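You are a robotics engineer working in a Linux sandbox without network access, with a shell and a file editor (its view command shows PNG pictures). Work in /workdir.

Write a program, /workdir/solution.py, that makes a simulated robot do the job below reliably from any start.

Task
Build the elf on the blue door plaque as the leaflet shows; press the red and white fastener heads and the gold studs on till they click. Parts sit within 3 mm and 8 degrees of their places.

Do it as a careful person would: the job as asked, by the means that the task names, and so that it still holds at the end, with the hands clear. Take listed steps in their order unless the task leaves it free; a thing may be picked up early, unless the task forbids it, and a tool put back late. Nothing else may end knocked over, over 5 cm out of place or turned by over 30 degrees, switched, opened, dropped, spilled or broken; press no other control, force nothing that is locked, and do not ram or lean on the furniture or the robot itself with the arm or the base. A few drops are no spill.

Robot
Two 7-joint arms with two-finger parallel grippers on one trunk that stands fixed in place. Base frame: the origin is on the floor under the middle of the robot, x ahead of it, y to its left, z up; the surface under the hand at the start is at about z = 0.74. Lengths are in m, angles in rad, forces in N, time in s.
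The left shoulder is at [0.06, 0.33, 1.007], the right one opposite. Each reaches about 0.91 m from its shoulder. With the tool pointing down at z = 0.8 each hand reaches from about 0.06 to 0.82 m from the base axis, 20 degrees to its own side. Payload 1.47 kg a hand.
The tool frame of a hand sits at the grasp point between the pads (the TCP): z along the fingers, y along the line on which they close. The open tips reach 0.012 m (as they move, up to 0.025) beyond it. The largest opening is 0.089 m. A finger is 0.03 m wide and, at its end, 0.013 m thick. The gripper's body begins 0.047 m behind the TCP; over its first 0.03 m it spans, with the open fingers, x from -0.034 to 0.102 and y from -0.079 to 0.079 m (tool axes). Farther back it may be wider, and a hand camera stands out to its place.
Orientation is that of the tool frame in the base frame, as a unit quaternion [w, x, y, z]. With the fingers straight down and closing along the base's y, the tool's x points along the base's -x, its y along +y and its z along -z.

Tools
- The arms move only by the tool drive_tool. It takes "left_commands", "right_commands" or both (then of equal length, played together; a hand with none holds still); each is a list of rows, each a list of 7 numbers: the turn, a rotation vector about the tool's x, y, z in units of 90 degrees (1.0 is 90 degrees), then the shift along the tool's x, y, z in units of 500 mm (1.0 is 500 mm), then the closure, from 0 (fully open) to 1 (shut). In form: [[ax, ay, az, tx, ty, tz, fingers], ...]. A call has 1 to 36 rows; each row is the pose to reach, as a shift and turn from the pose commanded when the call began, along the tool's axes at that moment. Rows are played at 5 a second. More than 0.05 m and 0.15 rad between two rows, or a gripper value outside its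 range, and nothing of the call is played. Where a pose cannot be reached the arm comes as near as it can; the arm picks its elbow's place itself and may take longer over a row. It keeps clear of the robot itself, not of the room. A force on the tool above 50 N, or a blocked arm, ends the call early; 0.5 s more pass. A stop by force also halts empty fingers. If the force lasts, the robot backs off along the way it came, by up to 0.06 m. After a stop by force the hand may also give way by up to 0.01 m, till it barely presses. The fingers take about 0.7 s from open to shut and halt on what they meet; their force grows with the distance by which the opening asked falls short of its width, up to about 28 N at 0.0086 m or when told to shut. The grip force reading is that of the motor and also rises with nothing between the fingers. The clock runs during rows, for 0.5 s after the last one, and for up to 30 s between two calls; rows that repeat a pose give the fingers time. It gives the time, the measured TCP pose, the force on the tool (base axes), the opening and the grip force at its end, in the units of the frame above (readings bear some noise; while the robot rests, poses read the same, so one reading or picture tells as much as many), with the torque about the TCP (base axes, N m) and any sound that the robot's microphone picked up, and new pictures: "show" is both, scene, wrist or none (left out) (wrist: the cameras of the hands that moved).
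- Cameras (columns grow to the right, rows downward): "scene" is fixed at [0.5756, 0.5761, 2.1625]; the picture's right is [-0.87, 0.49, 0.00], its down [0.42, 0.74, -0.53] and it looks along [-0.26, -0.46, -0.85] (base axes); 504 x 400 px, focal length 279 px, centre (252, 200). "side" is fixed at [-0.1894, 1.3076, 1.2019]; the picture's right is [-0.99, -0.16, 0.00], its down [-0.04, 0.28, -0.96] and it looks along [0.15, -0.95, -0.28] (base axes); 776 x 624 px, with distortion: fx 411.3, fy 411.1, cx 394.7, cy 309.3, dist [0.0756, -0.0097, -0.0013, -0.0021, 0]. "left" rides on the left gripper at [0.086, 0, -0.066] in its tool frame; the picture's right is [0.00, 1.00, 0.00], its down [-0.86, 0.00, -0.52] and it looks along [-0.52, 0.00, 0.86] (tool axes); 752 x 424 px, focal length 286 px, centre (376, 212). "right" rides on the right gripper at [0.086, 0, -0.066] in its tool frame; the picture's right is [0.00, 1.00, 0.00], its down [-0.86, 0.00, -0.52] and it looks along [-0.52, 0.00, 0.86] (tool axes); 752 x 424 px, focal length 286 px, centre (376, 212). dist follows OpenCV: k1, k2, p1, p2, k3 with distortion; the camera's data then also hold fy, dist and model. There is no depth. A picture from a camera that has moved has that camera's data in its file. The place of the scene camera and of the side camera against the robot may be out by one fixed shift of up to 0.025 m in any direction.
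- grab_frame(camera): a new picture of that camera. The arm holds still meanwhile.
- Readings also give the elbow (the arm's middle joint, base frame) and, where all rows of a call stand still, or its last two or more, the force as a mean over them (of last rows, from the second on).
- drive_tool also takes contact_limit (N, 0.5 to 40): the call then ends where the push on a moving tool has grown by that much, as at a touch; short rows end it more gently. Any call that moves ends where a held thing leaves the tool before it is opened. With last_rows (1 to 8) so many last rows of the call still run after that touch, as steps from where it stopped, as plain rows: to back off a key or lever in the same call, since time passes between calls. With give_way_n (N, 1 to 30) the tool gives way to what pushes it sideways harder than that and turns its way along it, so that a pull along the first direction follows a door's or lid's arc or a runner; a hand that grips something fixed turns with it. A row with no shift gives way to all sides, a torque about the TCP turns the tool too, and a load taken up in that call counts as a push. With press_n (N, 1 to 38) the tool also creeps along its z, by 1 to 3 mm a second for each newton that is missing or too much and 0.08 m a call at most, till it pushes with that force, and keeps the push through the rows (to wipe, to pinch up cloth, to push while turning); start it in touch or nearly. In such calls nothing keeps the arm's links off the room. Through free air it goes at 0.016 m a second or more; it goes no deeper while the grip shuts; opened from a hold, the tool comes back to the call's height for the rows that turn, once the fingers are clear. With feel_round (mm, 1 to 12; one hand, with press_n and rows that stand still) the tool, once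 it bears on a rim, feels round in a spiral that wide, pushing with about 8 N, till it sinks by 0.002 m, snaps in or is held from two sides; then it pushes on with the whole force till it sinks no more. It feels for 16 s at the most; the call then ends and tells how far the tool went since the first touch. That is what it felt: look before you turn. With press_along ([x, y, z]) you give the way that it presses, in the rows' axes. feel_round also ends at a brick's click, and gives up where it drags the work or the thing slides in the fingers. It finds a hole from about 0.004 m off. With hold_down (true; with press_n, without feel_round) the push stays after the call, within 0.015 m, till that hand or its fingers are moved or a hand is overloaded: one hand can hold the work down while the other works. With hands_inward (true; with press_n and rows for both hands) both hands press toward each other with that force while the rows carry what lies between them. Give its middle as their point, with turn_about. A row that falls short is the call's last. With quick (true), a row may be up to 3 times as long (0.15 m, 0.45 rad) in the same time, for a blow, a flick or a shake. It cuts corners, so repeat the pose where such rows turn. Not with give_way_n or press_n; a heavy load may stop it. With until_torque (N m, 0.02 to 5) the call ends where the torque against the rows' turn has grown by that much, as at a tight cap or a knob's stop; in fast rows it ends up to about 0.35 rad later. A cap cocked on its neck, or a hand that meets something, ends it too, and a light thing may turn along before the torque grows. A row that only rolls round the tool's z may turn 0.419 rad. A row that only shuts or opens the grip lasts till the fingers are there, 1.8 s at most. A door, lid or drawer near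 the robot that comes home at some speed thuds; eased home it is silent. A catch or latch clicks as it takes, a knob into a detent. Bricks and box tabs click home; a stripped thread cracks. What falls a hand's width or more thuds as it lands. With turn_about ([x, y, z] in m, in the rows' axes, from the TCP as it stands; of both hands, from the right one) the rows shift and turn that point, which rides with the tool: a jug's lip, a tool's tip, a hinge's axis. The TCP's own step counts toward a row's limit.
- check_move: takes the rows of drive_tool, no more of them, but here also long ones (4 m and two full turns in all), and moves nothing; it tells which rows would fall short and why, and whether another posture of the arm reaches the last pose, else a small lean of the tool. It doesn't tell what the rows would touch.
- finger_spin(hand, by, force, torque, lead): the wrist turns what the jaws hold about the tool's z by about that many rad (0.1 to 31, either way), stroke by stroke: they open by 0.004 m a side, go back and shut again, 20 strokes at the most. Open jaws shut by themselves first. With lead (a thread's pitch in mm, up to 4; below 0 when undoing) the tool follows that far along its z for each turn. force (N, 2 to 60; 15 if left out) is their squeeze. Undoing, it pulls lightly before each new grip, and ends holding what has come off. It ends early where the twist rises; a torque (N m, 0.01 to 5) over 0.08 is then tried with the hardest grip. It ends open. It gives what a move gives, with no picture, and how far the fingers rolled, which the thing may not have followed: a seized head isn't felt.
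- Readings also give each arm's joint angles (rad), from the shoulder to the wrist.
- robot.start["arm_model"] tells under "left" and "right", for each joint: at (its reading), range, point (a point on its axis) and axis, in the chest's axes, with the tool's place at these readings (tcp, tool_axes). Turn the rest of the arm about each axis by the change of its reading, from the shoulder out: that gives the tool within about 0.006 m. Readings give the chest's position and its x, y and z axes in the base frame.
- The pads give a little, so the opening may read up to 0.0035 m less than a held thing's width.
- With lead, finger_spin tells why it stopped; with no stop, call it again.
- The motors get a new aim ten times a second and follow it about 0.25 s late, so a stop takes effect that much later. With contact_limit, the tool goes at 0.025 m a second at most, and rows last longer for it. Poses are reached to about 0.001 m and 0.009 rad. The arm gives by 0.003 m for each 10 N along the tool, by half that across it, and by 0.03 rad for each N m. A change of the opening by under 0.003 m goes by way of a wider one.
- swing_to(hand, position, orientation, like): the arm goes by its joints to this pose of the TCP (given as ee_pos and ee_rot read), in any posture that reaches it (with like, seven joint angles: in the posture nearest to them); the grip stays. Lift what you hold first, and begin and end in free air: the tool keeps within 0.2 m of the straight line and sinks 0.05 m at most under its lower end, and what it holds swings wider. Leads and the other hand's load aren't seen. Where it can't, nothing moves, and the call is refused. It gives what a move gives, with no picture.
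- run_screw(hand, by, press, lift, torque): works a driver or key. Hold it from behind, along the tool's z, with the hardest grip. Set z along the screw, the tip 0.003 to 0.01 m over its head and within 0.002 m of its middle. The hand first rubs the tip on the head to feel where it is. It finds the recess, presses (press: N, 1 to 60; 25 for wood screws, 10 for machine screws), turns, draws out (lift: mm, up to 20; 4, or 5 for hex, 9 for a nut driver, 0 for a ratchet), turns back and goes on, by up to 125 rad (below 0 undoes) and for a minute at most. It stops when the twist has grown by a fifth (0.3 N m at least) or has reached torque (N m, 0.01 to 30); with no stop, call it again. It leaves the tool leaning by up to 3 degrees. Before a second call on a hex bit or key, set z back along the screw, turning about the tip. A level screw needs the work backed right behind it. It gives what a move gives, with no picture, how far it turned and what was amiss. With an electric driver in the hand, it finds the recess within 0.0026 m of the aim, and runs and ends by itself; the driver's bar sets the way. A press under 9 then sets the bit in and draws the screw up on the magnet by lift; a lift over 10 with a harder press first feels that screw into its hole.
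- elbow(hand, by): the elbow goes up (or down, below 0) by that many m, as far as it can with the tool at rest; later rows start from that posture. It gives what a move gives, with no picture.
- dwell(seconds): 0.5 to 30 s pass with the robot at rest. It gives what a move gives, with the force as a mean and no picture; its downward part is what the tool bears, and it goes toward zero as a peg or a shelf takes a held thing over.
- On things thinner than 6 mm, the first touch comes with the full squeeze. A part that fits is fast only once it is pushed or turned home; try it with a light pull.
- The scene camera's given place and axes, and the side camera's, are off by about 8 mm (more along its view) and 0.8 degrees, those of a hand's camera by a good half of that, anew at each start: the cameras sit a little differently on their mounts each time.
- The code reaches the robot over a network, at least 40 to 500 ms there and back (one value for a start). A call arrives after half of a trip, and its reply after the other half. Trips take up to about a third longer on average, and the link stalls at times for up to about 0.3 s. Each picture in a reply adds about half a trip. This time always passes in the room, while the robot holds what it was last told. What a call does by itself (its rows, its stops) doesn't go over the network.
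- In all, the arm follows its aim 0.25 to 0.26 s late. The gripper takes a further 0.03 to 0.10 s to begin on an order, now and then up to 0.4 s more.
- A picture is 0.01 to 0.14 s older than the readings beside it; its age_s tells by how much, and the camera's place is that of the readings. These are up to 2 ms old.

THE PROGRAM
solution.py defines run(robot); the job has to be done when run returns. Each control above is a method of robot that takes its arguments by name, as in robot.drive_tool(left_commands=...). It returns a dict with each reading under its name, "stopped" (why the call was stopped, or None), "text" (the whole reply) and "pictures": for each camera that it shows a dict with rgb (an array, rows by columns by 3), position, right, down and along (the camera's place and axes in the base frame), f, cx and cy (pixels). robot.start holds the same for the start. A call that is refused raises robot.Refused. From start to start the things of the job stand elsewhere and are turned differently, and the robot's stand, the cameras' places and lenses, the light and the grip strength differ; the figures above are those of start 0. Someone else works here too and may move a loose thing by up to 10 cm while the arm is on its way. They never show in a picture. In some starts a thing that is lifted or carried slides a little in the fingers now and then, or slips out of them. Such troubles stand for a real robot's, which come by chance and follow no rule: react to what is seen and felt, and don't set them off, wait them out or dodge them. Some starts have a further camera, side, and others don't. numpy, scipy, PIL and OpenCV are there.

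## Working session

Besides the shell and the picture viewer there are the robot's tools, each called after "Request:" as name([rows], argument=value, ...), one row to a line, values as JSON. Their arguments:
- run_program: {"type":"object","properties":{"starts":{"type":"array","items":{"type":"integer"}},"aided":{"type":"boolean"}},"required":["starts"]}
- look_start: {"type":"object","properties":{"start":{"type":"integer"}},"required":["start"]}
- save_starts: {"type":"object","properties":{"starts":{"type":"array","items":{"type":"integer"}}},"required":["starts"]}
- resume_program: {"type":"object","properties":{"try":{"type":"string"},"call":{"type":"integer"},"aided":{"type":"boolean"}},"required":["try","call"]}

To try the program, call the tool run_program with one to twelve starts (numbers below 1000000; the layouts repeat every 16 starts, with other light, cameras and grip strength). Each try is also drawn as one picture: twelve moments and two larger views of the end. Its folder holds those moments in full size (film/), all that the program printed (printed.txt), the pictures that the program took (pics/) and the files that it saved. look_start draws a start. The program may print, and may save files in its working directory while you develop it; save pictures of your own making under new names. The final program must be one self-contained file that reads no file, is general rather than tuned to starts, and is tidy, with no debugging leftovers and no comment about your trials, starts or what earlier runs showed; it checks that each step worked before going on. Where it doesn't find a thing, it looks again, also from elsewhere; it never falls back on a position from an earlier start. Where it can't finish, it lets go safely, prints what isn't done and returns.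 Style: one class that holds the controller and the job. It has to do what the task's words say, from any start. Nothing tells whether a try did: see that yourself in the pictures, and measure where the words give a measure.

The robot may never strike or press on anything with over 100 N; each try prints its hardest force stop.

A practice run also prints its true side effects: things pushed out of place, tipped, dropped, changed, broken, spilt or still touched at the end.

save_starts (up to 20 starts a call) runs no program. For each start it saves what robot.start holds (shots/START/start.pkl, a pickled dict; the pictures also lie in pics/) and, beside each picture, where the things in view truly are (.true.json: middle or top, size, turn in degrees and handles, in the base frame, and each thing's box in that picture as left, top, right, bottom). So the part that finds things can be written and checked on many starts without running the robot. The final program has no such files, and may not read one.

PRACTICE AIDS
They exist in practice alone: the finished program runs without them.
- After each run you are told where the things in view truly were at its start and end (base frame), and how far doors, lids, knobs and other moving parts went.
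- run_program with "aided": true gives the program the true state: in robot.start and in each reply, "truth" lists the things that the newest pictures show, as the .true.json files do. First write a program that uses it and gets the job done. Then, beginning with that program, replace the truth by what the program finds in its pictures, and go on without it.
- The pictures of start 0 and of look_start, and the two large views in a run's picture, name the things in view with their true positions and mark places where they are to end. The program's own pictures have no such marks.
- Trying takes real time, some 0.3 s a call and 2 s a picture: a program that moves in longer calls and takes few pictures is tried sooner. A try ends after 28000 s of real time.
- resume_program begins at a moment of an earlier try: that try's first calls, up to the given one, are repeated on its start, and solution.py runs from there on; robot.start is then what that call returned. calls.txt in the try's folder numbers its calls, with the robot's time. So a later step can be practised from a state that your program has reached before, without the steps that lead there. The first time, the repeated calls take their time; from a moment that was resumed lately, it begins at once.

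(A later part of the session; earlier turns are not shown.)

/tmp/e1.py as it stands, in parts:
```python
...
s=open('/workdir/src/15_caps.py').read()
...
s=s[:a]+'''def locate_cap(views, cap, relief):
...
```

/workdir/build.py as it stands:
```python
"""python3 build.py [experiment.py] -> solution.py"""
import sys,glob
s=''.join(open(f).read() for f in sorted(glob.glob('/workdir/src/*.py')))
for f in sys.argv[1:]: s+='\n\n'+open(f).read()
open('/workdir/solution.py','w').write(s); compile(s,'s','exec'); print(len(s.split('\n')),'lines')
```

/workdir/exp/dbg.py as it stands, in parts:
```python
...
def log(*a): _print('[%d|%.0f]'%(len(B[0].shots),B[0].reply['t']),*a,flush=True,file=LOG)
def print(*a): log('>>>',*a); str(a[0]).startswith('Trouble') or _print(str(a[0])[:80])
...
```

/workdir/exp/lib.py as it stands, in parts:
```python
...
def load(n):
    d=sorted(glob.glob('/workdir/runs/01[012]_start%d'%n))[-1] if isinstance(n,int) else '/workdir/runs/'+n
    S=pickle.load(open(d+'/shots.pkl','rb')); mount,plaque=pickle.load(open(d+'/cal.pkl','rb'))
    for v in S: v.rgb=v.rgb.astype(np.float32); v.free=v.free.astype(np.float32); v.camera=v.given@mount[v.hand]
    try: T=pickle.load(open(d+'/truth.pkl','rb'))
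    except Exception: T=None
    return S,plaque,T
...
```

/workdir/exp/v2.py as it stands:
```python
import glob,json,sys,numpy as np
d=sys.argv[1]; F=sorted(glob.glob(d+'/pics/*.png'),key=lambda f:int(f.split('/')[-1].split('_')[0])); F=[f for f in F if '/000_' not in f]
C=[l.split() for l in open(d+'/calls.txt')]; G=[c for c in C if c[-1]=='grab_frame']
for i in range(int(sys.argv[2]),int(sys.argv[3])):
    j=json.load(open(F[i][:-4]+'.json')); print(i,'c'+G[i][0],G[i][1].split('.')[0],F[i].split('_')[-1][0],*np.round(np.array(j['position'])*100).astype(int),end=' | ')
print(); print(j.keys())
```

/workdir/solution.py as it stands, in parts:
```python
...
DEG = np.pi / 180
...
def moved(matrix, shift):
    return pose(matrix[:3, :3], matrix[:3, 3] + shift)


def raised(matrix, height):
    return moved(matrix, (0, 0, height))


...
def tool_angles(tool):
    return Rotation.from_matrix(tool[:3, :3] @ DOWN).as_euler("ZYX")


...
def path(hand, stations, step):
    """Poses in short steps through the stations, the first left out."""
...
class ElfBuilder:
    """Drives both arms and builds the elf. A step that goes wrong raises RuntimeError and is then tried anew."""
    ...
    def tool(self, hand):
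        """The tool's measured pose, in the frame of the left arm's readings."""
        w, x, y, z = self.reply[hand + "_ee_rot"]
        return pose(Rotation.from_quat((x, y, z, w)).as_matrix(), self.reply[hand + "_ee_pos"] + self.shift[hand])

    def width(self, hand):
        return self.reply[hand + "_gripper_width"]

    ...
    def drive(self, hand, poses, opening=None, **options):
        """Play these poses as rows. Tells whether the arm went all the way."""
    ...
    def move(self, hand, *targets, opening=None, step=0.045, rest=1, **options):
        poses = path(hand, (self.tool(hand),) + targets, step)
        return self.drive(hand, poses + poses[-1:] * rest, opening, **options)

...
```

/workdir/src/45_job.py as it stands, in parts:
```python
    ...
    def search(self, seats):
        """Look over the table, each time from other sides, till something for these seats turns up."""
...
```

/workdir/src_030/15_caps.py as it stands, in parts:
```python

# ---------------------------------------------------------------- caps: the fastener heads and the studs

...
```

View /workdir/v/m1.png

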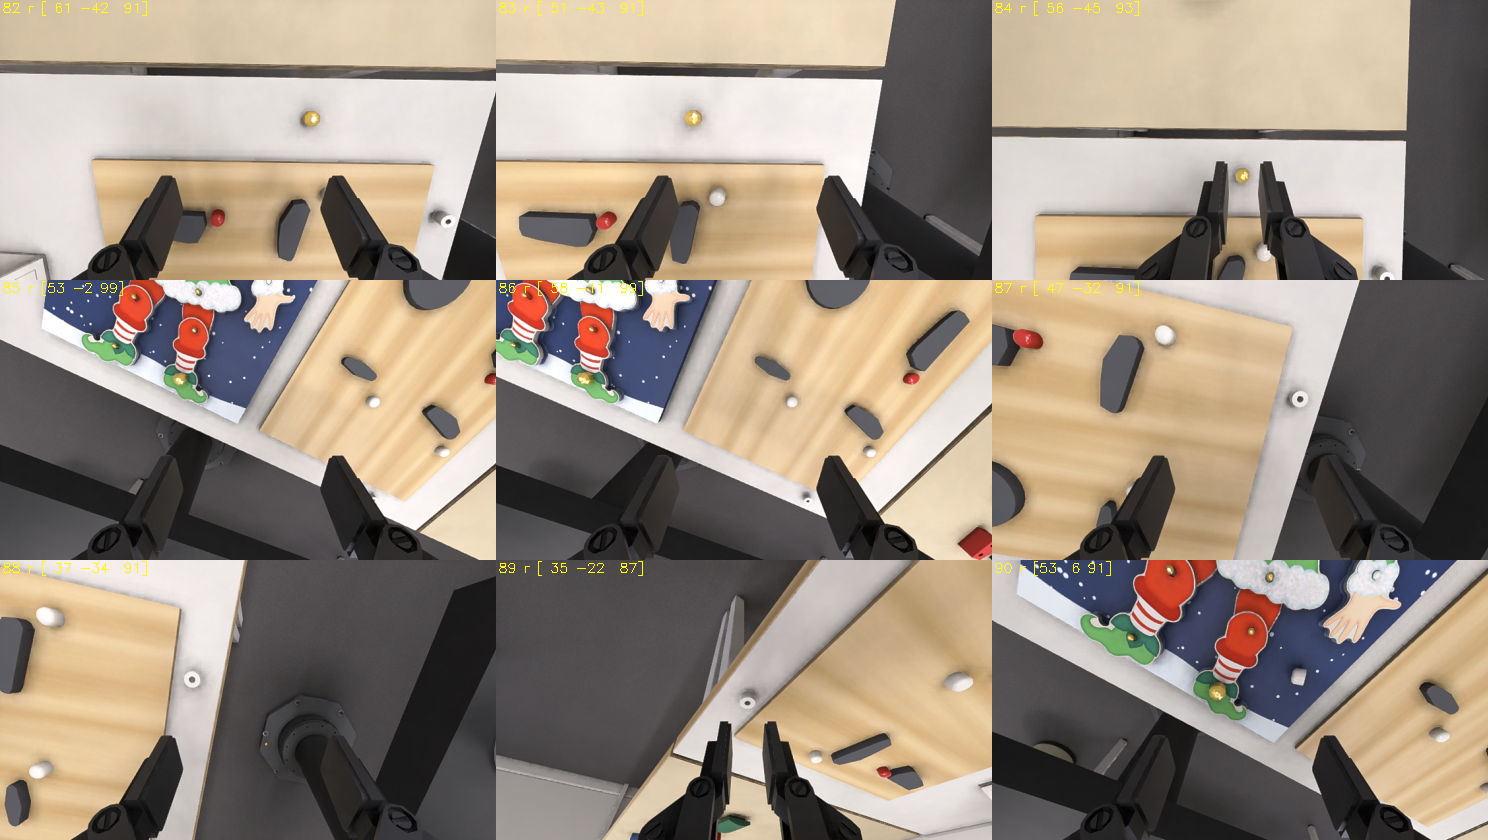

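View /workdir/v/m.png

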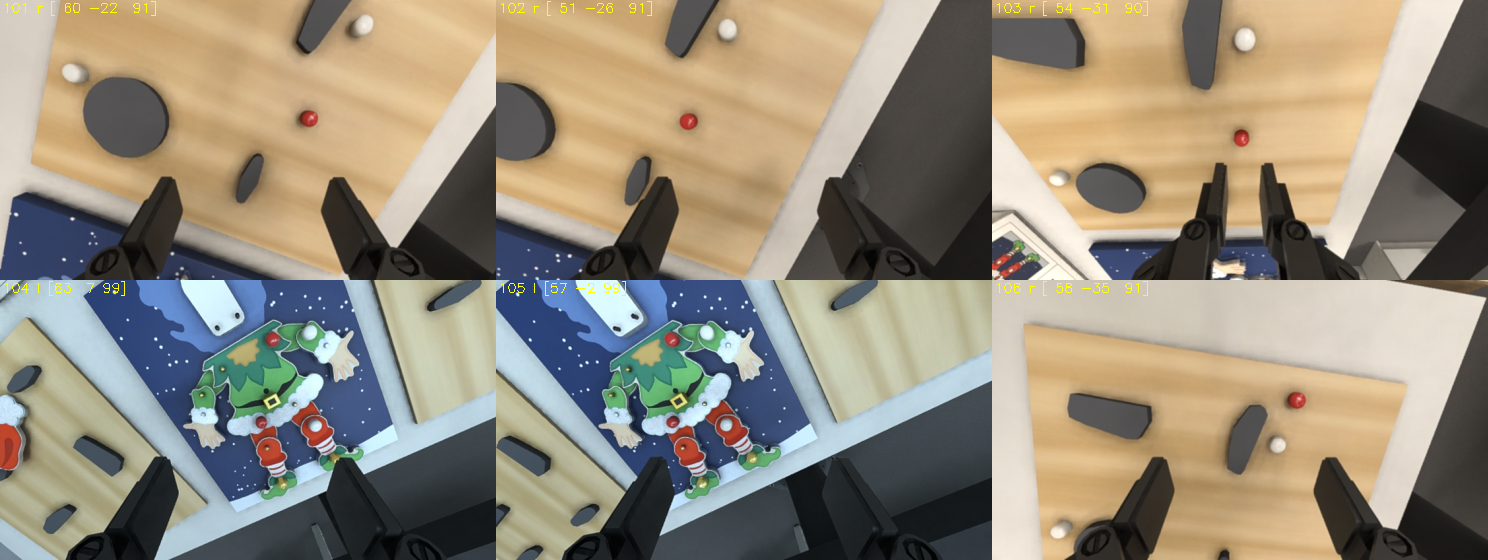

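```bash
cd /workdir; sed -n 72,125p src/20_arm.py; for f in runs/02[1-8]*/log.txt; do grep -H -B5 -A7 -E "(fastener head|stud) slipped" $f | grep -E "PLAN|left the tool|slipped|round| cap " | cut -c6-200 | sed 's/log.txt//; s/the commanded pose.*//; s/fastener head//' ; done | head -60
```

```text
def route(hand, start, end, load, leaflet):
    """Poses through free air, bowed toward the shoulder or turned down where the straight way would be awkward."""
    direct = path(hand, (start, end), 0.045)
    halfway = direct[(len(direct) - 1) // 2]
    inward = np.r_[heading(outward(hand, halfway[:3, 3])), 0]
    ways = []
    for pull, droop in product((0, 0.04, 0.08, 0.14, 0.2), (0, 0.3, 0.6)) if len(direct) > 2 else [(0, 0)]:
        bow = pose(tool_turn(*tool_angles(halfway) - (0, droop, 0)), halfway[:3, 3] + pull * inward)
        stations = (start, bow, end) if pull or droop else (start, end)
        tools = np.array([clear_of_table(tool, load) for tool in path(hand, stations, 0.04)])
        trouble = 10 * max(strain(hand, tools).max() - max(strain(hand, np.array([start, end])).max(), 0.85), 0)
        # A wrist that comes near to straight may flip over.
        trouble += np.clip(0.7 - arm_shape(hand, tools).bend, 0, None).sum()
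        if leaflet is not None:
            points = np.array([apply(tool, GRIPPER_SKIN) for tool in tools])
            trouble += 500 * max((leaflet_height(leaflet, points) + 0.01 - points[..., 2]).max(), 0)
        ways.append((trouble + 3 * pull + droop, list(tools)))
    return min(ways, key=lambda way: way[0])[1]


def parking(hand, tilt=0.0):
    place = PARKING * (1, SIDE[hand], 1)
    return pose(tool_turn(outward(hand, place), tilt), place)


def nearer_hand(place):
    return "left" if place[1] > 0 else "right"


def aim_camera(target, distance, yaw, tilt, off):
    """The tool pose whose camera sees a point from this distance, by the angle off toward the fingers."""
    turn = tool_turn(yaw, tilt)
    sight = np.array([-np.sin(CAMERA_SLANT - off), 0, np.cos(CAMERA_SLANT - off)])
    return pose(turn, np.asarray(target) - turn @ (CAMERA_PLACE + distance * sight))


def camera_pose(hand, target, distance, turn, tilt, off=0.0):
    """The easy pose from which the camera sees a point nearly as wished; turn counts from the outward yaw."""
    options = [(turn + more, lean) for more in np.arange(-2, 2.1, 0.2) for lean in np.arange(-20, 56, 3) * DEG]
    aimed = np.array([aim_camera(target, distance, outward(hand, target) + yaw, lean, off) for yaw, lean in options])
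    tools = np.array([clear_of_table(tool) for tool in aimed])
    costs = [0.25 * abs(yaw - turn) + 1.2 * abs(lean - tilt) for yaw, lean in options] + 10 * (tools - aimed)[:, 2, 3]
    load = strain(hand, tools)
    return tools[np.argmin(costs + 0.6 * load ** 2 + 10 * (load > 0.9))]


def fit_mount(sightings):
    """The camera's offset on its mount and the plaque's pose that explain all sightings, and their scatter in px."""
    start = lying_flat(sightings[0][1].pose)

    def plaque_for(values):
        return start @ flat_pose(*values[6:8], 0, values[8])

021_start106/-[71|650] PLAN white  right 0.8 w 14.0 ov 5.5 [153.7   0.    0. ] -> right knee [-162.7    0.     0. ] 
021_start106/:[72|689] >>> Trouble: the white  slipped out of the fingers.
021_start106/-[74|699] round [593.9  86.2 754. ] hea0.99 red0.91 whi0.83 whi0.80 red0.93 red0.86 whi0.91 gol0.91 whi0.93 red0.85
021_start106/-[76|719]  cap white 0.69 [601.9  66.6 759.5] 180 ['white', 'white']
021_start106/-[76|719] PLAN white  right 11.6 w 15.0 ov 3.0 [135.  50. -15.] -> rest [554.8  17.  761. ] 180 [-90.  50. -15.] 
021_start106/-[79|763]  cap white 0.94 [553.1  15.9 759.5] 180 ['white', 'white']
021_start106/-[79|763] PLAN white  right 11.3 w 14.0 ov 5.0 [-159.6  -10.     0. ] -> rest [554.8  17.  761.6] 105 [-60.  65.   0.] 
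021_start106/-[85|871] PLAN white  left 0.5 w 14.0 ov 5.5 [-110.2    0.     0. ] -> left elbow [122.3   0.    0. ] 
021_start106/:[86|901] >>> Trouble: the white  slipped out of the fingers.
021_start106/-[88|906] round [556.6 101.3 754. ] hea0.99 whi0.83 whi0.80 red0.93 red0.86 whi0.91 gol0.91 red0.89 whi0.87
021_start106/-[90|929]  cap white 0.84 [543.7 115.1 759.5] 180 ['white', 'white']
021_start106/-[90|929] PLAN white  left 15.4 w 14.0 ov 7.0 [83.7 60.   0. ] -> rest [554.8  17.  763.6] 105 [120. -15.   0.] 
021_start106/-[93|983]  cap white 0.37 [554.9  15.7 759.5] 0 ['white', 'white']
021_start106/-[93|983] PLAN white  left 0.5 w 14.0 ov 5.5 [158.4   0.    0. ] -> left elbow [122.3   0.    0. ] 
021_start106/-[110|1181]  cap gold 0.88 [ 547.7 -376.6  745.5] 0 ['gold', 'gold']
021_start106/-[110|1181] PLAN gold stud right 1.2 w 14.0 ov 5.0 [60.1 10.   0. ] -> left ankle [-57.7  10.    0. ] 
021_start106/:[111|1211] >>> Trouble: the gold stud slipped out of the fingers.
021_start106/-[113|1225] round [530.8 159.6 754. ] hea0.99 whi0.83 whi0.80 red0.93 red0.86 red0.89 red0.89 whi0.87 gol0.75
021_start106/-[115|1246]  cap gold 0.60 [529.2 116.  760.9] 90 ['gold', 'gold']
021_start106/-[115|1246] PLAN gold stud left 7.9 w 14.0 ov 2.5 [81.5 60.   0. ] -> rest [554.8  17.  763.6] 15 [150. -15.   0.] 
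021_start106/-[118|1307]  cap gold 0.59 [558.   13.9 759.5] 0 ['gold', 'gold']
021_start106/-[118|1307] PLAN gold stud left 0.8 w 14.0 ov 5.5 [-111.9    0.     0. ] -> left ankle [152.3   0.    0. ] 
021_start106/:[119|1331] >>> Trouble: the gold stud slipped out of the fingers.
021_start106/-[121|1335] round [614.6  72.4 754. ] hea0.99 whi0.83 whi0.80 red0.93 red0.86 whi0.87 red0.90 red0.86 gol0.85
021_start106/-[123|1348]  cap gold 0.37 [585.1  51.6 760.9] 90 ['gold', 'gold']
021_start106/-[123|1348] PLAN gold stud left 10.5 w 14.0 ov 6.0 [78.3 30.   0. ] -> rest [734.8  32.  761.4] 90 [-150.   30.    0.] 
021_start106/-[126|1384] round [583.5  48.9 759. ] hea0.99 whi0.83 whi0.80 red0.93 red0.86 whi0.87 red0.91 red0.88 gol0.85
021_start106/-[128|1399]  cap gold 0.44 [585.2  49.9 760.9] 90 ['gold', 'gold']
021_start106/-[267|3452]  cap gold 0.70 [556.8  17.  759.5] 0 ['gold', 'gold']
021_start106/-[267|3452] PLAN gold stud left 0.8 w 14.0 ov 5.5 [26.7  0.   0. ] -> left ankle [152.3   0.    0. ] 
021_start106/:[268|3488] >>> Trouble: the gold stud slipped out of the fingers.
021_start106/-[270|3493] round [534.5 154.2 754. ] hea0.99 whi0.83 whi0.80 red0.93 red0.86 whi0.87 red0.92 red0.91 gol0.84
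021_start106/-[272|3509]  cap gold 0.43 [556.1 120.2 760.9] 90 ['gold', 'gold']
021_start106/-[272|3509] PLAN gold stud right 19.3 w 11.0 ov 4.0 [-64.8  45.   -0. ] -> rest [554.8  17.  761.4] 90 [120.   0.  -0.] 
021_start106/-[275|3576]  cap gold 0.40 [554.8   9.6 765. ] 0 ['gold', 'white']
021_start106/-[275|3576] PLAN gold stud left 0.8 w 14.0 ov 5.5 [39.4  0.   0. ] -> left ankle [152.3   0.    0. ] 
021_start106/:[276|3611] >>> Trouble: the gold stud slipped out of the fingers.
021_start106/-[278|3616] round [535.5 148.4 754. ] hea0.99 whi0.83 whi0.80 red0.93 red0.86 whi0.87 red0.92 red0.90 gol0.86
021_start106/-[280|3630]  cap gold 0.65 [544.7 127.3 759.5] 0 ['gold', 'gold']
021_start106/-[280|3630] PLAN gold stud left 6.8 w 14.0 ov 5.0 [89.3 20.   0. ] -> left ankle [62.3 20.   0. ] 
021_start106/-[284|3683]  cap white 0.68 [ 660.7 -106.5  751.5] 0 ['white', 'white']
021_start106/-[284|3683] PLAN white  right 0.5 w 14.0 ov 5.5 [159.2   0.    0. ] -> right knee [-162.7    0.     0. ] 
021_start106/:[285|3707] >>> Trouble: the white  slipped out of the fingers.
021_start106/-[287|3718] round [593.6  85.6 754. ] hea0.99 whi0.87 red0.89 whi0.88 red0.88 red0.87 red0.87 whi0.85
021_start106/-[289|3740]  cap white 0.73 [607.5  48.8 760.9] 90 ['white', 'white']
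021_start106/-[289|3740] PLAN white  right 13.1 w 14.0 ov 2.5 [-67.5  50.    0. ] -> rest [554.8  17.  761.4] 90 [-60.  50.   0.] 
021_start106/-[292|3790]  cap white 0.70 [552.8  16.2 760.9] 90 ['white', 'white']
021_start106/-[292|3790] PLAN white  right 10.0 w 14.0 ov 7.0 [-65.4 -10.    0. ] -> rest [554.8  17.  763.6] 15 [-60.  65.   0.] 
021_start106/-[295|3841]  cap white 0.82 [555.3  15.2 759.5] 0 ['white', 'white']
021_start106/-[295|3841] PLAN white  right 0.6 w 14.0 ov 5.5 [-145.8    0.     0. ] -> right knee [122.3   0.    0. ] 
021_start106/:[296|3867] >>> Trouble: the white  slipped out of the fingers.
021_start106/-[298|3878] round [593.6  78.5 754. ] hea0.99 whi0.87 red0.89 red0.87 whi0.79 red0.90 red0.87
021_start106/-[300|3892]  cap white 0.38 [588.4  79.6 770.5] 0 ['white', 'white']
021_start106/-[300|3892] PLAN white  right 0.5 w 14.0 ov 5.5 [-122.6    0.     0. ] -> right knee [-162.7    0.     0. ] 
021_start106/-[313|4045]  cap white 0.85 [561.7  21.2 759.5] 0 ['white', 'white']
021_start106/-[313|4045] PLAN white  right 0.6 w 14.0 ov 5.5 [-149.8    0.     0. ] -> right knee [122.3   0.    0. ] 
021_start106/:[314|4072] >>> Trouble: the white  slipped out of the fingers.
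021_start106/-[316|4083] round [594.5  83.3 754. ] hea0.99 whi0.87 red0.89 red0.87 whi0.79 red0.89 red0.86 whi0.82
021_start106/-[318|4105]  cap white 0.69 [595.8  53.  760.9] 90 ['white', 'white']
021_start106/-[318|4105] PLAN white  right 0.0 w 15.0 ov 6.5 [105. -30.   0.] -> rest [554.8  17.  761. ] 90 [120. -30.   0.] 
```

```bash
cd /workdir; for f in runs/02[2-8]*/log.txt; do grep -H -B12 -A9 -E "(fastener head|stud) slipped" $f | grep -E "PLAN.*(fast|stud)|left the tool|slipped|round | cap " | cut -c6-135 | sed 's/log.txt//; s/the commanded pose.*//; s/fastener head//; s/_start//; s/stopped in//; s/the held thing//; s/\] hea.*/]/' ; done | head -64; cat exp/e_drop.py exp/m_cap.py; ./py exp/v2.py runs/030_start211 80 135;  ./py exp/v2.py runs/030_start214 80 125
```

```text
022114/-[67|609]  cap red 0.77 [ 531.5 -436.7  745.5] 180 ['red', 'red']
022114/-[67|609] PLAN red  right 12.2 w 14.0 ov 5.0 [121.3 -10.    0. ] -> rest [550.1 -68.9 761.6] 105 
022114/-[68|646]   drive [] err [  -5.5 -162.4    6.9] w 0.0  row 14 (right hand):  left the 
022114/:[68|646] >>> Trouble: the red  slipped out of the fingers.
022114/-[70|650] round [ 544.6 -250.1  754. ]
022114/-[72|672]  cap gold 0.85 [ 454.5 -178.7  745.5] 0 ['gold', 'gold']
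022114/-[72|672] PLAN gold stud right 1.2 w 14.0 ov 5.0 [87.8 10.   0. ] -> right ankle [-45.9  10.   -0. ] 
022114/:[74|707] >>> Trouble: the gold stud slipped out of the fingers.
022114/-[74|709]   drive [] err [-0.7  0.3 -5.1] w 0.0  row 1 (right hand):  left the tool; t
022114/-[76|717] round [510.   -9.3 754. ]
022114/-[78|723] round [510.   -9.3 754. ]
022114/-[80|729] round [510.   -9.3 754. ]
022117/-[69|513]  cap red 0.87 [ 749.4 -407.8  745.5] 0 ['red', 'red']
022117/-[69|513] PLAN red  right 0.7 w 14.0 ov 5.0 [-133.6   10.     0. ] -> right shoulder [-75.  10.  
022117/:[71|535] >>> Trouble: the red  slipped out of the fingers.
022117/-[73|546] round [624.8  50.4 754. ]
022117/-[75|551] round [624.8  50.4 754. ]
022117/-[77|556] round [624.8  50.4 754. ]
022118/-[121|1090]  cap red 0.67 [ 610.9 -456.8  745.5] 0 ['red', 'red']
022118/-[121|1090] PLAN red  right 0.6 w 14.0 ov 5.5 [156.   0.   0.] -> left hip [133.5   0.    0. ] 
022118/:[123|1119] >>> Trouble: the red  slipped out of the fingers.
022118/-[123|1120]   drive [] err [ 1.1  1.4 -4. ] w 0.0  row 1 (right hand):  left the tool;
022118/-[125|1132] round [637.8  15.1 754. ]
022118/-[127|1139] round [637.8  15.1 754. ]
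022118/-[129|1146] round [637.8  15.1 754. ]
022120/-[100|837]  cap white 0.32 [ 577.7 -410.8  745.5] 0 ['white', 'white']
022120/-[100|837] PLAN white  right 1.7 w 14.0 ov 4.0 [-112.7   30.    -0. ] -> left knee [-179.4   30. 
022120/:[102|866] >>> Trouble: the white  slipped out of the fingers.
022120/-[102|867]   drive [] err [ 0.9  0.2 -2.6] w 0.0  row 1 (right hand):  left the tool; 
022120/-[104|878] round [759.6  40.5 754. ]
022120/-[106|884] round [759.6  40.5 754. ]
022120/-[108|889] round [759.6  40.5 754. ]
022123/-[67|609]  cap red 0.64 [ 428.9 -335.1  745.5] 0 ['red', 'red']
022123/-[67|609] PLAN red  right 1.3 w 14.0 ov 5.0 [-64.4  10.    0. ] -> right shoulder [-60.1  10.    
022123/:[69|639] >>> Trouble: the red  slipped out of the fingers.
022123/-[69|640]   drive [] err [-0.6 -0.4 -2. ] w 0.0  row 1 (right hand):  left the tool; t
022123/-[71|647] round [625.9 -48.6 754. ]
022123/-[73|653] round [625.9 -48.6 754. ]
022123/-[75|660] round [625.9 -48.6 754. ]
022124/-[89|654]  cap white 0.51 [ 511.4 -195.1  745.5] 0 ['white', 'white']
022124/-[89|654] PLAN white  right 1.1 w 14.0 ov 5.0 [91.2 10.   0. ] -> right knee [-88.4  10.    0. ] 
022124/:[91|680] >>> Trouble: the white  slipped out of the fingers.
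022124/-[93|691] round [607.4 102.9 754. ]
022124/-[95|696] round [607.4 102.9 754. ]
022124/-[97|701] round [607.4 102.9 754. ]
022127/-[109|1123]  cap gold 0.77 [ 502.6 -234.7  745.5] 0 ['gold', 'gold']
022127/-[109|1123] PLAN gold stud left 2.3 w 14.0 ov 4.0 [72.4 60.   0. ] -> right ankle [136.5  60.    0. ] 
022127/:[111|1151] >>> Trouble: the gold stud slipped out of the fingers.
022127/-[111|1152]   drive [] err [-0.7 -1.6 -4.6] w 0.1  row 1 (left hand):  left the tool; 
022127/-[113|1159] round [852.  168.6 754. ]
022127/-[115|1165] round [852.  168.6 754. ]
022127/-[117|1172] round [852.  168.6 754. ]
025114/-[66|603] round [ 459.8 -180.2  749. ]
025114/-[68|624]  cap gold 0.83 [ 469.  -230.4  745.5] 0 ['gold', 'gold']
025114/-[68|624] PLAN gold stud right 1.5 w 14.0 ov 5.5 [-176.5    0.     0. ] -> left ankle [-90.9   0.    0. ] 
025114/:[70|652] >>> Trouble: the gold stud slipped out of the fingers.
025114/-[70|654]   drive [] err [ 1.3  0.3 -1.7] w 0.2  row 1 (right hand):  left the tool; t
025114/-[72|664] round [516.   62.5 754. ]
025114/-[74|700]  cap white 0.64 [ 606.6 -274.2  751.5] 0 ['white', 'white']
025114/-[74|700] PLAN white  right 0.7 w 14.0 ov 5.5 [95.7  0.   0. ] -> right elbow [179.1   0.    0. ]
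025115/-[76|646]  cap white 0.47 [ 825.6 -410.3  745.5] 0 ['white', 'white']
025115/-[76|646] PLAN white  right 1.4 w 14.0 ov 4.0 [134.3  30.    0. ] -> left elbow [-74.2  30.    0.
025115/:[78|673] >>> Trouble: the white  slipped out of the fingers.
025115/-[78|674]   drive [] err [-2.1  1.9 -6.1] w 0.1  row 1 (right hand):  left the tool; t
class Y(X):
    def put_on(s,P):
        sh=s.load.shape; h=s.load.hand; r=s.rng; pf,pc,most=MODE
        if s.tried.count(sh.kind)<most*count_kind(s,sh) and r.random()<(pf if sh.flat and (sh.kind!='head' or not pc) else .7 if sh.flat else pc):
            s.tried.append(sh.kind); a,b=s.tool(h),s.tool_for(s.plaque@P.aim)
            T=moved(b,(a-b)[:3,3]*(0 if r.random()<.4 else r.random()**2))
            if not sh.flat and r.random()<.6:
                T=moved(b,apply(s.plaque,r.uniform(-1,1,2)*(.11,.12)-(0,.03))-(s.plaque@P.aim)[:3,3])
                if strain(h,clear_of_table(T,s.load))>.9: T=b
            if sh.flat and not sh.knob and r.random()<.35:
                y,t,_=tool_angles(a); Q=[pose(tool_turn(y+d,-50*DEG if t>10*DEG else 80*DEG),T[:3,3]) for d in np.arange(0,6.2,.3)]
                Q=np.array([clear_of_table(q,s.load) for q in Q]); k=strain(h,Q)
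                if k.min()<.8: T=Q[k.argmin()]
            s.travel(h,T); at=s.tool(h)@s.load.pose
            log('DROP',sh.name,at[:3,3]*1e3,'%.0f'%(slope_of(at)/DEG)); note(what='drop',name=sh.name,pose=at,plaque=s.plaque,seated=[x.name for x in chain(*s.steps) if x.done]); s.set_opening(h,s.width(h)+.02); s.set_opening(h,0)
            s.check_load(h)
        super().put_on(P)
    def search(s,seats):
        s.vain+=1
        if s.vain>2:
            log('GIVE UP',[x.name for x in seats]); s.vain=0
            if seats[0].shape.flat: raise SystemExit
            for x in seats: x.done=True
            raise RuntimeError('skipped')
        super().search(seats)
    def let_go(s):
        if s.tag=='hover': s.vain=0
        super().let_go()
    def persist(s,task,tries,*a):
        if a and not a[0][0].shape.flat and not MODE[1]: return True
        return super().persist(task,tries+(30*(not a[0][0].shape.flat)+6 if a else 0),*a)
def count_kind(s,sh): return sum(x.shape.kind==sh.kind for x in chain(*s.steps))
def run(robot):
    b=Y(robot); b.tried=[]; b.vain=0; b.rng=np.random.default_rng(int(abs(robot.start['left_ee_pos'][0])*1e4))
    try: b.build()
    except SystemExit: _print('gave up')
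    finally: b.save(); log('cpu %.0f'%time.process_time())
MODE=(0,.8,2)
80 c327 768 r 46 -35 91 | 81 c329 770 r 36 -37 91 | 82 c332 780 r 38 -26 90 | 83 c346 811 r 50 1 90 | 84 c353 835 r 46 -24 91 | 85 c355 837 r 37 -27 91 | 86 c358 848 r 35 -18 90 | 87 c370 875 r 49 4 99 | 88 c372 877 r 55 -5 99 | 89 c375 895 l 52 -4 92 | 90 c377 897 l 42 -1 92 | 91 c380 907 l 54 6 90 | 92 c388 917 l 54 3 88 | 93 c398 945 r 65 -27 91 | 94 c400 947 r 56 -31 91 | 95 c402 954 r 69 -27 89 | 96 c410 966 r 70 -10 88 | 97 c416 982 r 47 -28 91 | 98 c418 984 r 38 -31 91 | 99 c420 990 r 51 -26 87 | 100 c428 1002 r 55 -7 87 | 101 c434 1012 r 55 -7 87 | 102 c440 1022 r 55 -7 87 | 103 c445 1029 r 55 -7 87 | 104 c451 1039 r 55 -7 87 | 105 c456 1046 r 55 -7 87 | 106 c467 1072 r 47 -27 91 | 107 c469 1074 r 38 -31 91 | 108 c471 1080 r 51 -27 87 | 109 c479 1092 r 55 -7 87 | 110 c485 1107 r 63 -50 91 | 111 c487 1109 r 53 -51 91 | 112 c489 1117 r 67 -53 90 | 113 c497 1130 r 61 -2 88 | 114 c503 1143 r 51 -40 91 | 115 c505 1145 r 60 -44 91 | 116 c507 1153 r 64 -46 88 | 117 c515 1165 r 61 -8 87 | 118 c521 1178 r 52 -32 91 | 119 c526 1187 r 42 -34 91 | 120 c528 1192 r 53 -36 90 | 121 c536 1205 r 62 -3 88 | 122 c543 1225 l 86 36 96 | 123 c545 1227 l 86 26 96 | 124 c547 1232 l 88 27 94 | 125 c555 1244 l 86 32 99 | 126 c557 1246 l 85 22 99 | 127 c559 1252 l 85 36 98 | 128 c561 1254 l 88 27 98 | 129 c563 1259 l 88 28 94 | 130 c572 1272 l 79 12 99 | 131 c574 1274 l 76 2 99 | 132 c576 1283 l 85 26 96 | 133 c578 1285 l 83 17 96 | 134 c580 1290 l 84 16 94 | 
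dict_keys(['position', 'right', 'down', 'along', 'f', 'cx', 'cy', 'age_s'])
80 c348 802 r 77 -38 89 | 81 c356 816 r 58 -7 88 | 82 c362 835 r 47 -49 91 | 83 c367 844 r 37 -47 91 | 84 c370 856 r 44 -40 92 | 85 c378 870 r 55 3 91 | 86 c385 891 r 56 -48 91 | 87 c387 893 r 46 -47 91 | 88 c391 907 r 50 -38 91 | 89 c399 922 r 75 -2 90 | 90 c404 929 r 75 -2 90 | 91 c410 944 r 71 -31 90 | 92 c412 947 r 70 -41 90 | 93 c414 951 r 73 -34 89 | 94 c423 968 r 63 -1 99 | 95 c425 970 r 67 -10 99 | 96 c427 977 r 66 -3 90 | 97 c429 979 r 70 -12 90 | 98 c431 990 r 64 0 88 | 99 c443 1011 r 55 4 91 | 100 c445 1013 r 60 -5 91 | 101 c447 1046 r 53 8 89 | 102 c460 1070 r 70 1 92 | 103 c462 1073 r 74 -8 92 | 104 c464 1079 r 73 -12 90 | 105 c472 1091 r 59 -1 88 | 106 c481 1112 r 47 -30 91 | 107 c484 1115 r 38 -32 91 | 108 c486 1123 r 51 -29 89 | 109 c494 1137 r 60 19 89 | 110 c501 1153 r 52 -29 91 | 111 c503 1155 r 42 -32 91 | 112 c505 1160 r 44 -36 91 | 113 c513 1174 r 72 8 90 | 114 c521 1193 l 62 -24 91 | 115 c523 1196 l 55 -30 91 | 116 c527 1208 r 58 -21 93 | 117 c535 1223 r 78 7 92 | 118 c542 1244 l 87 45 96 | 119 c544 1246 l 87 34 96 | 120 c546 1251 l 90 44 93 | 121 c554 1265 l 54 0 93 | 122 c560 1276 l 56 5 100 | 123 c562 1278 l 50 -3 100 | Traceback (most recent call last):
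  File "/workdir/exp/v2.py", line 5, in <module>
    j=json.load(open(F[i][:-4]+'.json')); print(i,'c'+G[i][0],G[i][1].split('.')[0],F[i].split('_')[-1][0],*np.round(np.array(j['position'])*100).astype(int),end=' | ')
                     ~^^^
IndexError: list index out of range
```

```bash
cd /workdir; cat > exp/t4.py <<'E'
import re,glob,numpy as np
num=lambda s:np.array([float(x) for x in s.split()])
for f in sorted(glob.glob('runs/01[89]*/log.txt')+glob.glob('runs/02[2-8]*/log.txt')):
    L=open(f).read().split('\n')
    for i,l in enumerate(L):
        m=re.search(r'the (red|white|gold) (fastener head|stud) slipped',l)
        if not m: continue
        p=max(k for k in range(i) if 'PLAN' in L[k])
        if any('DROP' in x for x in L[p:i]): continue
        src=[x for x in L[:p] if ' cap ' in x][-1:]; stop=[re.search(r'err \[(.*?)\].*row (\d+)',x).groups() for x in L[p:i] if 'left the tool' in x]
        rd=[x for x in L[i:] if '] round' in x][:1]
        if not rd or not src: continue
        r=num(re.search(r'round \[(.*?)\]',rd[0])[1]); nx=[num(re.search(r'\[([-\d. ]+)\] \d+',x)[1]) for x in L[i:] if ' cap '+m[1] in x]
        nx=[x for x in nx if x[2]>755 or 1]; d=[np.linalg.norm((x-r)[:2]) for x in nx]
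        print(f[5:8],f[14:-8],m[1],'src',num(re.search(r'\[([-\d. ]+)\] \d+',src[0])[1])[:2].round(),'tilt',re.search(r'ov ([\d.]+) \[(.*?)\]',L[p])[2].split()[1],'stop',r[:2].round(),stop,'found',(nx[int(np.argmin(d))]-r)[:2].round() if nx else None)
E
python3 exp/t4.py; grep -n "cap_pose\|def locate_cap" -A0 src/15_caps.py | head -3
```

```text
018 73 red src [ 385. -338.] tilt 10. stop [579.  92.] [(' -7.2 -12.   -0.9', '13')] found [-4. -3.]
019 77 white src [ 478. -207.] tilt 10. stop [546. -73.] [(' -85.8 -170.4    0.2', '10')] found [-2.  1.]
022 114 red src [ 532. -437.] tilt -10. stop [ 545. -250.] [('  -5.5 -162.4    6.9', '14')] found None
025 118 red src [ 610. -457.] tilt 0. stop [636.  15.] [] found [ 43. -63.]
025 118 white src [ 422. -460.] tilt 0. stop [ 544. -118.] [('-30.9 -89.8  -0.2', '20')] found [-23. -78.]
028 202 gold src [ 486. -354.] tilt 30. stop [530. 102.] [(' -5.1 -52.8   1.7', '8')] found [ 24. -85.]
028 204 white src [ 511. -195.] tilt 10. stop [600.  89.] [(' -4.6 -13.8   1.1', '9')] found [-16. -50.]
028 207 white src [ 714. -234.] tilt 60. stop [778.  38.] [('-16.3 -50.    0.9', '9')] found [-130.   16.]
138:def cap_pose(place, yaw, slope):
--
143:def locate_cap(views, cap, relief):
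```

```bash
cd /workdir; cat > exp/t4.py <<'E'
import re,glob,numpy as np
num=lambda s:np.array([float(x) for x in s.split()])
D=[]
for f in sorted(glob.glob('runs/02[2-7]*/log.txt')):
    L=open(f).read().split('\n')
    for i,l in enumerate(L):
        m=re.search(r'DROP (red|white|gold) (fastener head|stud) \[(.*?)\]',l)
        if not m: continue
        r=num(m[3]); nx=[num(re.search(r'\[([-\d. ]+)\] \d+',x)[1]) for x in L[i:] if ' cap '+m[1] in x]
        if any('PRESSED' in x for x in L[i:i+8]): D.append(0); continue
        if nx: D.append(min(np.linalg.norm((x-r)[:2]) for x in nx[:3]))
        else: D.append(999)
D=np.sort(D); print(len(D),D.round().astype(int))
E
python3 exp/t4.py; grep -c "GIVE UP" runs/02[2-7]*/log.txt | grep -v ":0"; cat exp/dbg.py | sed -n '80,100p'; ls exp | tr '\n' ' '
```

```text
22 [  0   0   0   0   0   0   0   0   0   0   0   0   0  55  58 999 999 999
 999 999 999 999]
runs/026_start135/log.txt:1
runs/026_start138/log.txt:1
runs/027_start135/log.txt:1
    def check_seats(s,x): s.tag='check'; super().check_seats(x)
def run(robot):
    b=X(robot)
    try: b.build()
    except SystemExit: _print('time cap')
    finally: b.save(); log('cpu %.0f'%time.process_time())
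b1.py ba.pkl ba.py ba2.py ba3.py ba5.py base.py bg.py c1.py c2.py c20.py c21.py c22.py c23.py c24.py c25.py c3.py c4.py c5.py c6.py c7.py c8.py c9.py cal.py capdata.pkl caphyp.pkl capset.pkl cl.py common.py cs.py d1.py d2.py d3.py dbg.py e1.py e2.py e3.py e4.py e5.py e6.py e7.py e_boot.py e_drop.py e_ins.py e_lean.py e_peg.py e_post.py e_reach.py e_touch.py ed.py edit1.py edit2.py ep.py ep2.py ep3.py export.py f1.py f2.py f3.py f4.py fm.py found16.pkl found24.pkl g1.py g2.py g3.py g4.py gs.py gv.py he.pkl hv.py ik.py k1.py k2.py k3.py k4.py k5.py l1.py lib.py lint.py m1.py m2.py m_cap.py m_flat.py m_lean.py mem.py mv.py mv2.py mv3.py op.py p1.py p2.py p3.py pl1.py pl2.py pl3.py pl4.py plaque.npy plog.py polys.pkl pp.py pt1.py pt2.py pt3.py resume.py sf.py show.py sr.py ss.py st.py st1.py st2.py stack.py sv.py t1.py t2.py t3.py t4.py tr.py u1.py v1.py v2.py vl.py vn.py vz.py zf.py zf2.py 
```

```bash
cd /workdir; cat > exp/e_fall.py <<'E'
np.set_printoptions(precision=1,suppress=True,linewidth=200)
def run(robot):
    b=ElfBuilder(robot); h='right'; opening,step,dz=eval(open('/workdir/exp/fall.txt').read())
    def caps(): return np.array([t['middle'] for t in b.reply.get('truth',[]) if 'fastener' in t['name']]).reshape(-1,3)
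    b.reply=robot.grab_frame(camera='right')
    b.opening[h]=opening; T=b.tool(h); print('tool',T[:3,3]*1e3,tool_angles(T)/DEG,b.width(h))
    try: print(caps()*1e3)
    except Exception: print(str(b.reply.get('truth'))[:300])
    E=moved(T,(0.07,0.3,0)); P=path(h,(T,moved(T,(.01,.03,dz)),raised(E,dz)),step)
    b.drive(h,P+P[-1:]*25); print(b.reply['stopped'],b.tool(h)[:3,3]*1e3,b.width(h),b.reply['t'],b.reply['right_gripper_force'])
    b.reply=robot.grab_frame(camera='right')
    try: print(caps()*1e3)
    except Exception: pass
    b.opening[h]=0; b.move(h,raised(b.tool(h),.15))
    b.reply=robot.grab_frame(camera='right')
E
echo "0,0.04,0" > exp/fall.txt; cp solution.py /tmp/clean030.py; python3 build.py exp/e_fall.py; ls shots | head -3; python3 -c "
import json,glob
print(str(json.load(open(glob.glob('shots/*/pics/*right.true.json')[0])))[:400])"
```

```text
2315 lines
0
1
10
{'time_s': 0.0, 'things': [{'name': 'door plaque', 'centre': [0.609, -0.074, 0.756], 'size': [0.25, 0.33, 0.033], 'yaw': -89.0, 'tilt': 0, 'foot_top_z': [0.74, 0.773], 'box': [402, 153, 585, 310]}, {'name': 'elf hand', 'centre': [0.421, -0.419, 0.746], 'size': [0.056, 0.076, 0.006], 'yaw': 134.0, 'tilt': 8, 'foot_top_z': [0.737, 0.755], 'box': [230, 118, 287, 158]}, {'name': 'elf boot', 'centre': 
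```

```bash
cd /workdir; sed -i "s/t\['middle'\] for t in b.reply.get('truth',\[\])/t['centre'] for t in (lambda x: x['things'] if isinstance(x,dict) else x)(b.reply.get('truth',[]))/" exp/e_fall.py; python3 build.py exp/e_fall.py
```

```text
2315 lines
```

Request:
resume_program(try="030_start209", call=428, aided=true)

```text
start 209: the program crashed; ended at 958 s after 1 calls; force stops 0; side effects: none; picture: runs/031_start209/film.png
truly, at the start (base frame, m): door plaque middle [0.602, 0.075, 0.756], turned -90.0 degrees; elf hand middle [0.61, -0.401, 0.743], turned -98.0 degrees; elf boot middle [0.72, -0.32, 0.757], turned 80.0 degrees; elf hand middle [0.561, 0.454, 0.758], turned -143.0 degrees; elf boot middle [0.612, 0.277, 0.749], turned -66.0 degrees; elf sleeve middle [0.474, -0.239, 0.749], turned -131.0 degrees; elf sleeve middle [0.456, 0.359, 0.749], turned 55.0 degrees; elf thigh middle [0.456, 0.259, 0.748], turned 47.0 degrees; elf thigh middle [0.476, 0.562, 0.743], turned 112.0 degrees; elf tunic middle [0.643, -0.146, 0.761], turned 174.0 degrees; elf head middle [0.724, 0.434, 0.762], turned 127.0 degrees; fastener head middle [0.534, -0.34, 0.751], turned -139.0 degrees; fastener head middle [0.75, -0.073, 0.745], turned 177.0 degrees; fastener head middle [0.811, -0.222, 0.745], turned 136.0 degrees; fastener head middle [0.548, -0.22, 0.751], turned -133.0 degrees; fastener head middle [0.409, -0.137, 0.745], turned 61.0 degrees
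truly, at the end (base frame, m): door plaque middle [0.602, 0.075, 0.756], turned -90.0 degrees; elf hand middle [0.61, -0.401, 0.743], turned -98.0 degrees; elf boot middle [0.485, 0.028, 0.769], turned -89.0 degrees; elf hand middle [0.561, 0.454, 0.758], turned -143.0 degrees; elf boot middle [0.612, 0.277, 0.749], turned -66.0 degrees; elf sleeve middle [0.622, 0.026, 0.757], turned -109.0 degrees; elf sleeve middle [0.622, 0.124, 0.757], turned 110.0 degrees; elf thigh middle [0.535, 0.103, 0.757], turned 164.0 degrees; elf thigh middle [0.535, 0.047, 0.757], turned -163.0 degrees; elf tunic middle [0.591, 0.075, 0.767], turned -90.0 degrees; elf head middle [0.724, 0.434, 0.762], turned 127.0 degrees; fastener head middle [0.534, -0.34, 0.751], turned -139.0 degrees; fastener head middle [0.75, -0.073, 0.745], turned 177.0 degrees; fastener head middle [0.811, -0.222, 0.745], turned 136.0 degrees; fastener head middle [0.546, -0.22, 0.751], turned -133.0 degrees; fastener head middle [0.409, -0.137, 0.745], turned 61.0 degrees
Traceback (most recent call last):
  File "solution.py", line 2305, in run
    b.opening[h]=opening; T=b.tool(h); print('tool',T[:3,3]*1e3,tool_angles(T)/DEG,b.width(h))
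                            ~~~~~~^^^
  File "solution.py", line 1762, in tool
    w, x, y, z = self.reply[hand + "_ee_rot"]
                 ~~~~~~~~~~^^^^^^^^^^^^^^^^^^
KeyError: 'right_ee_rot'
```

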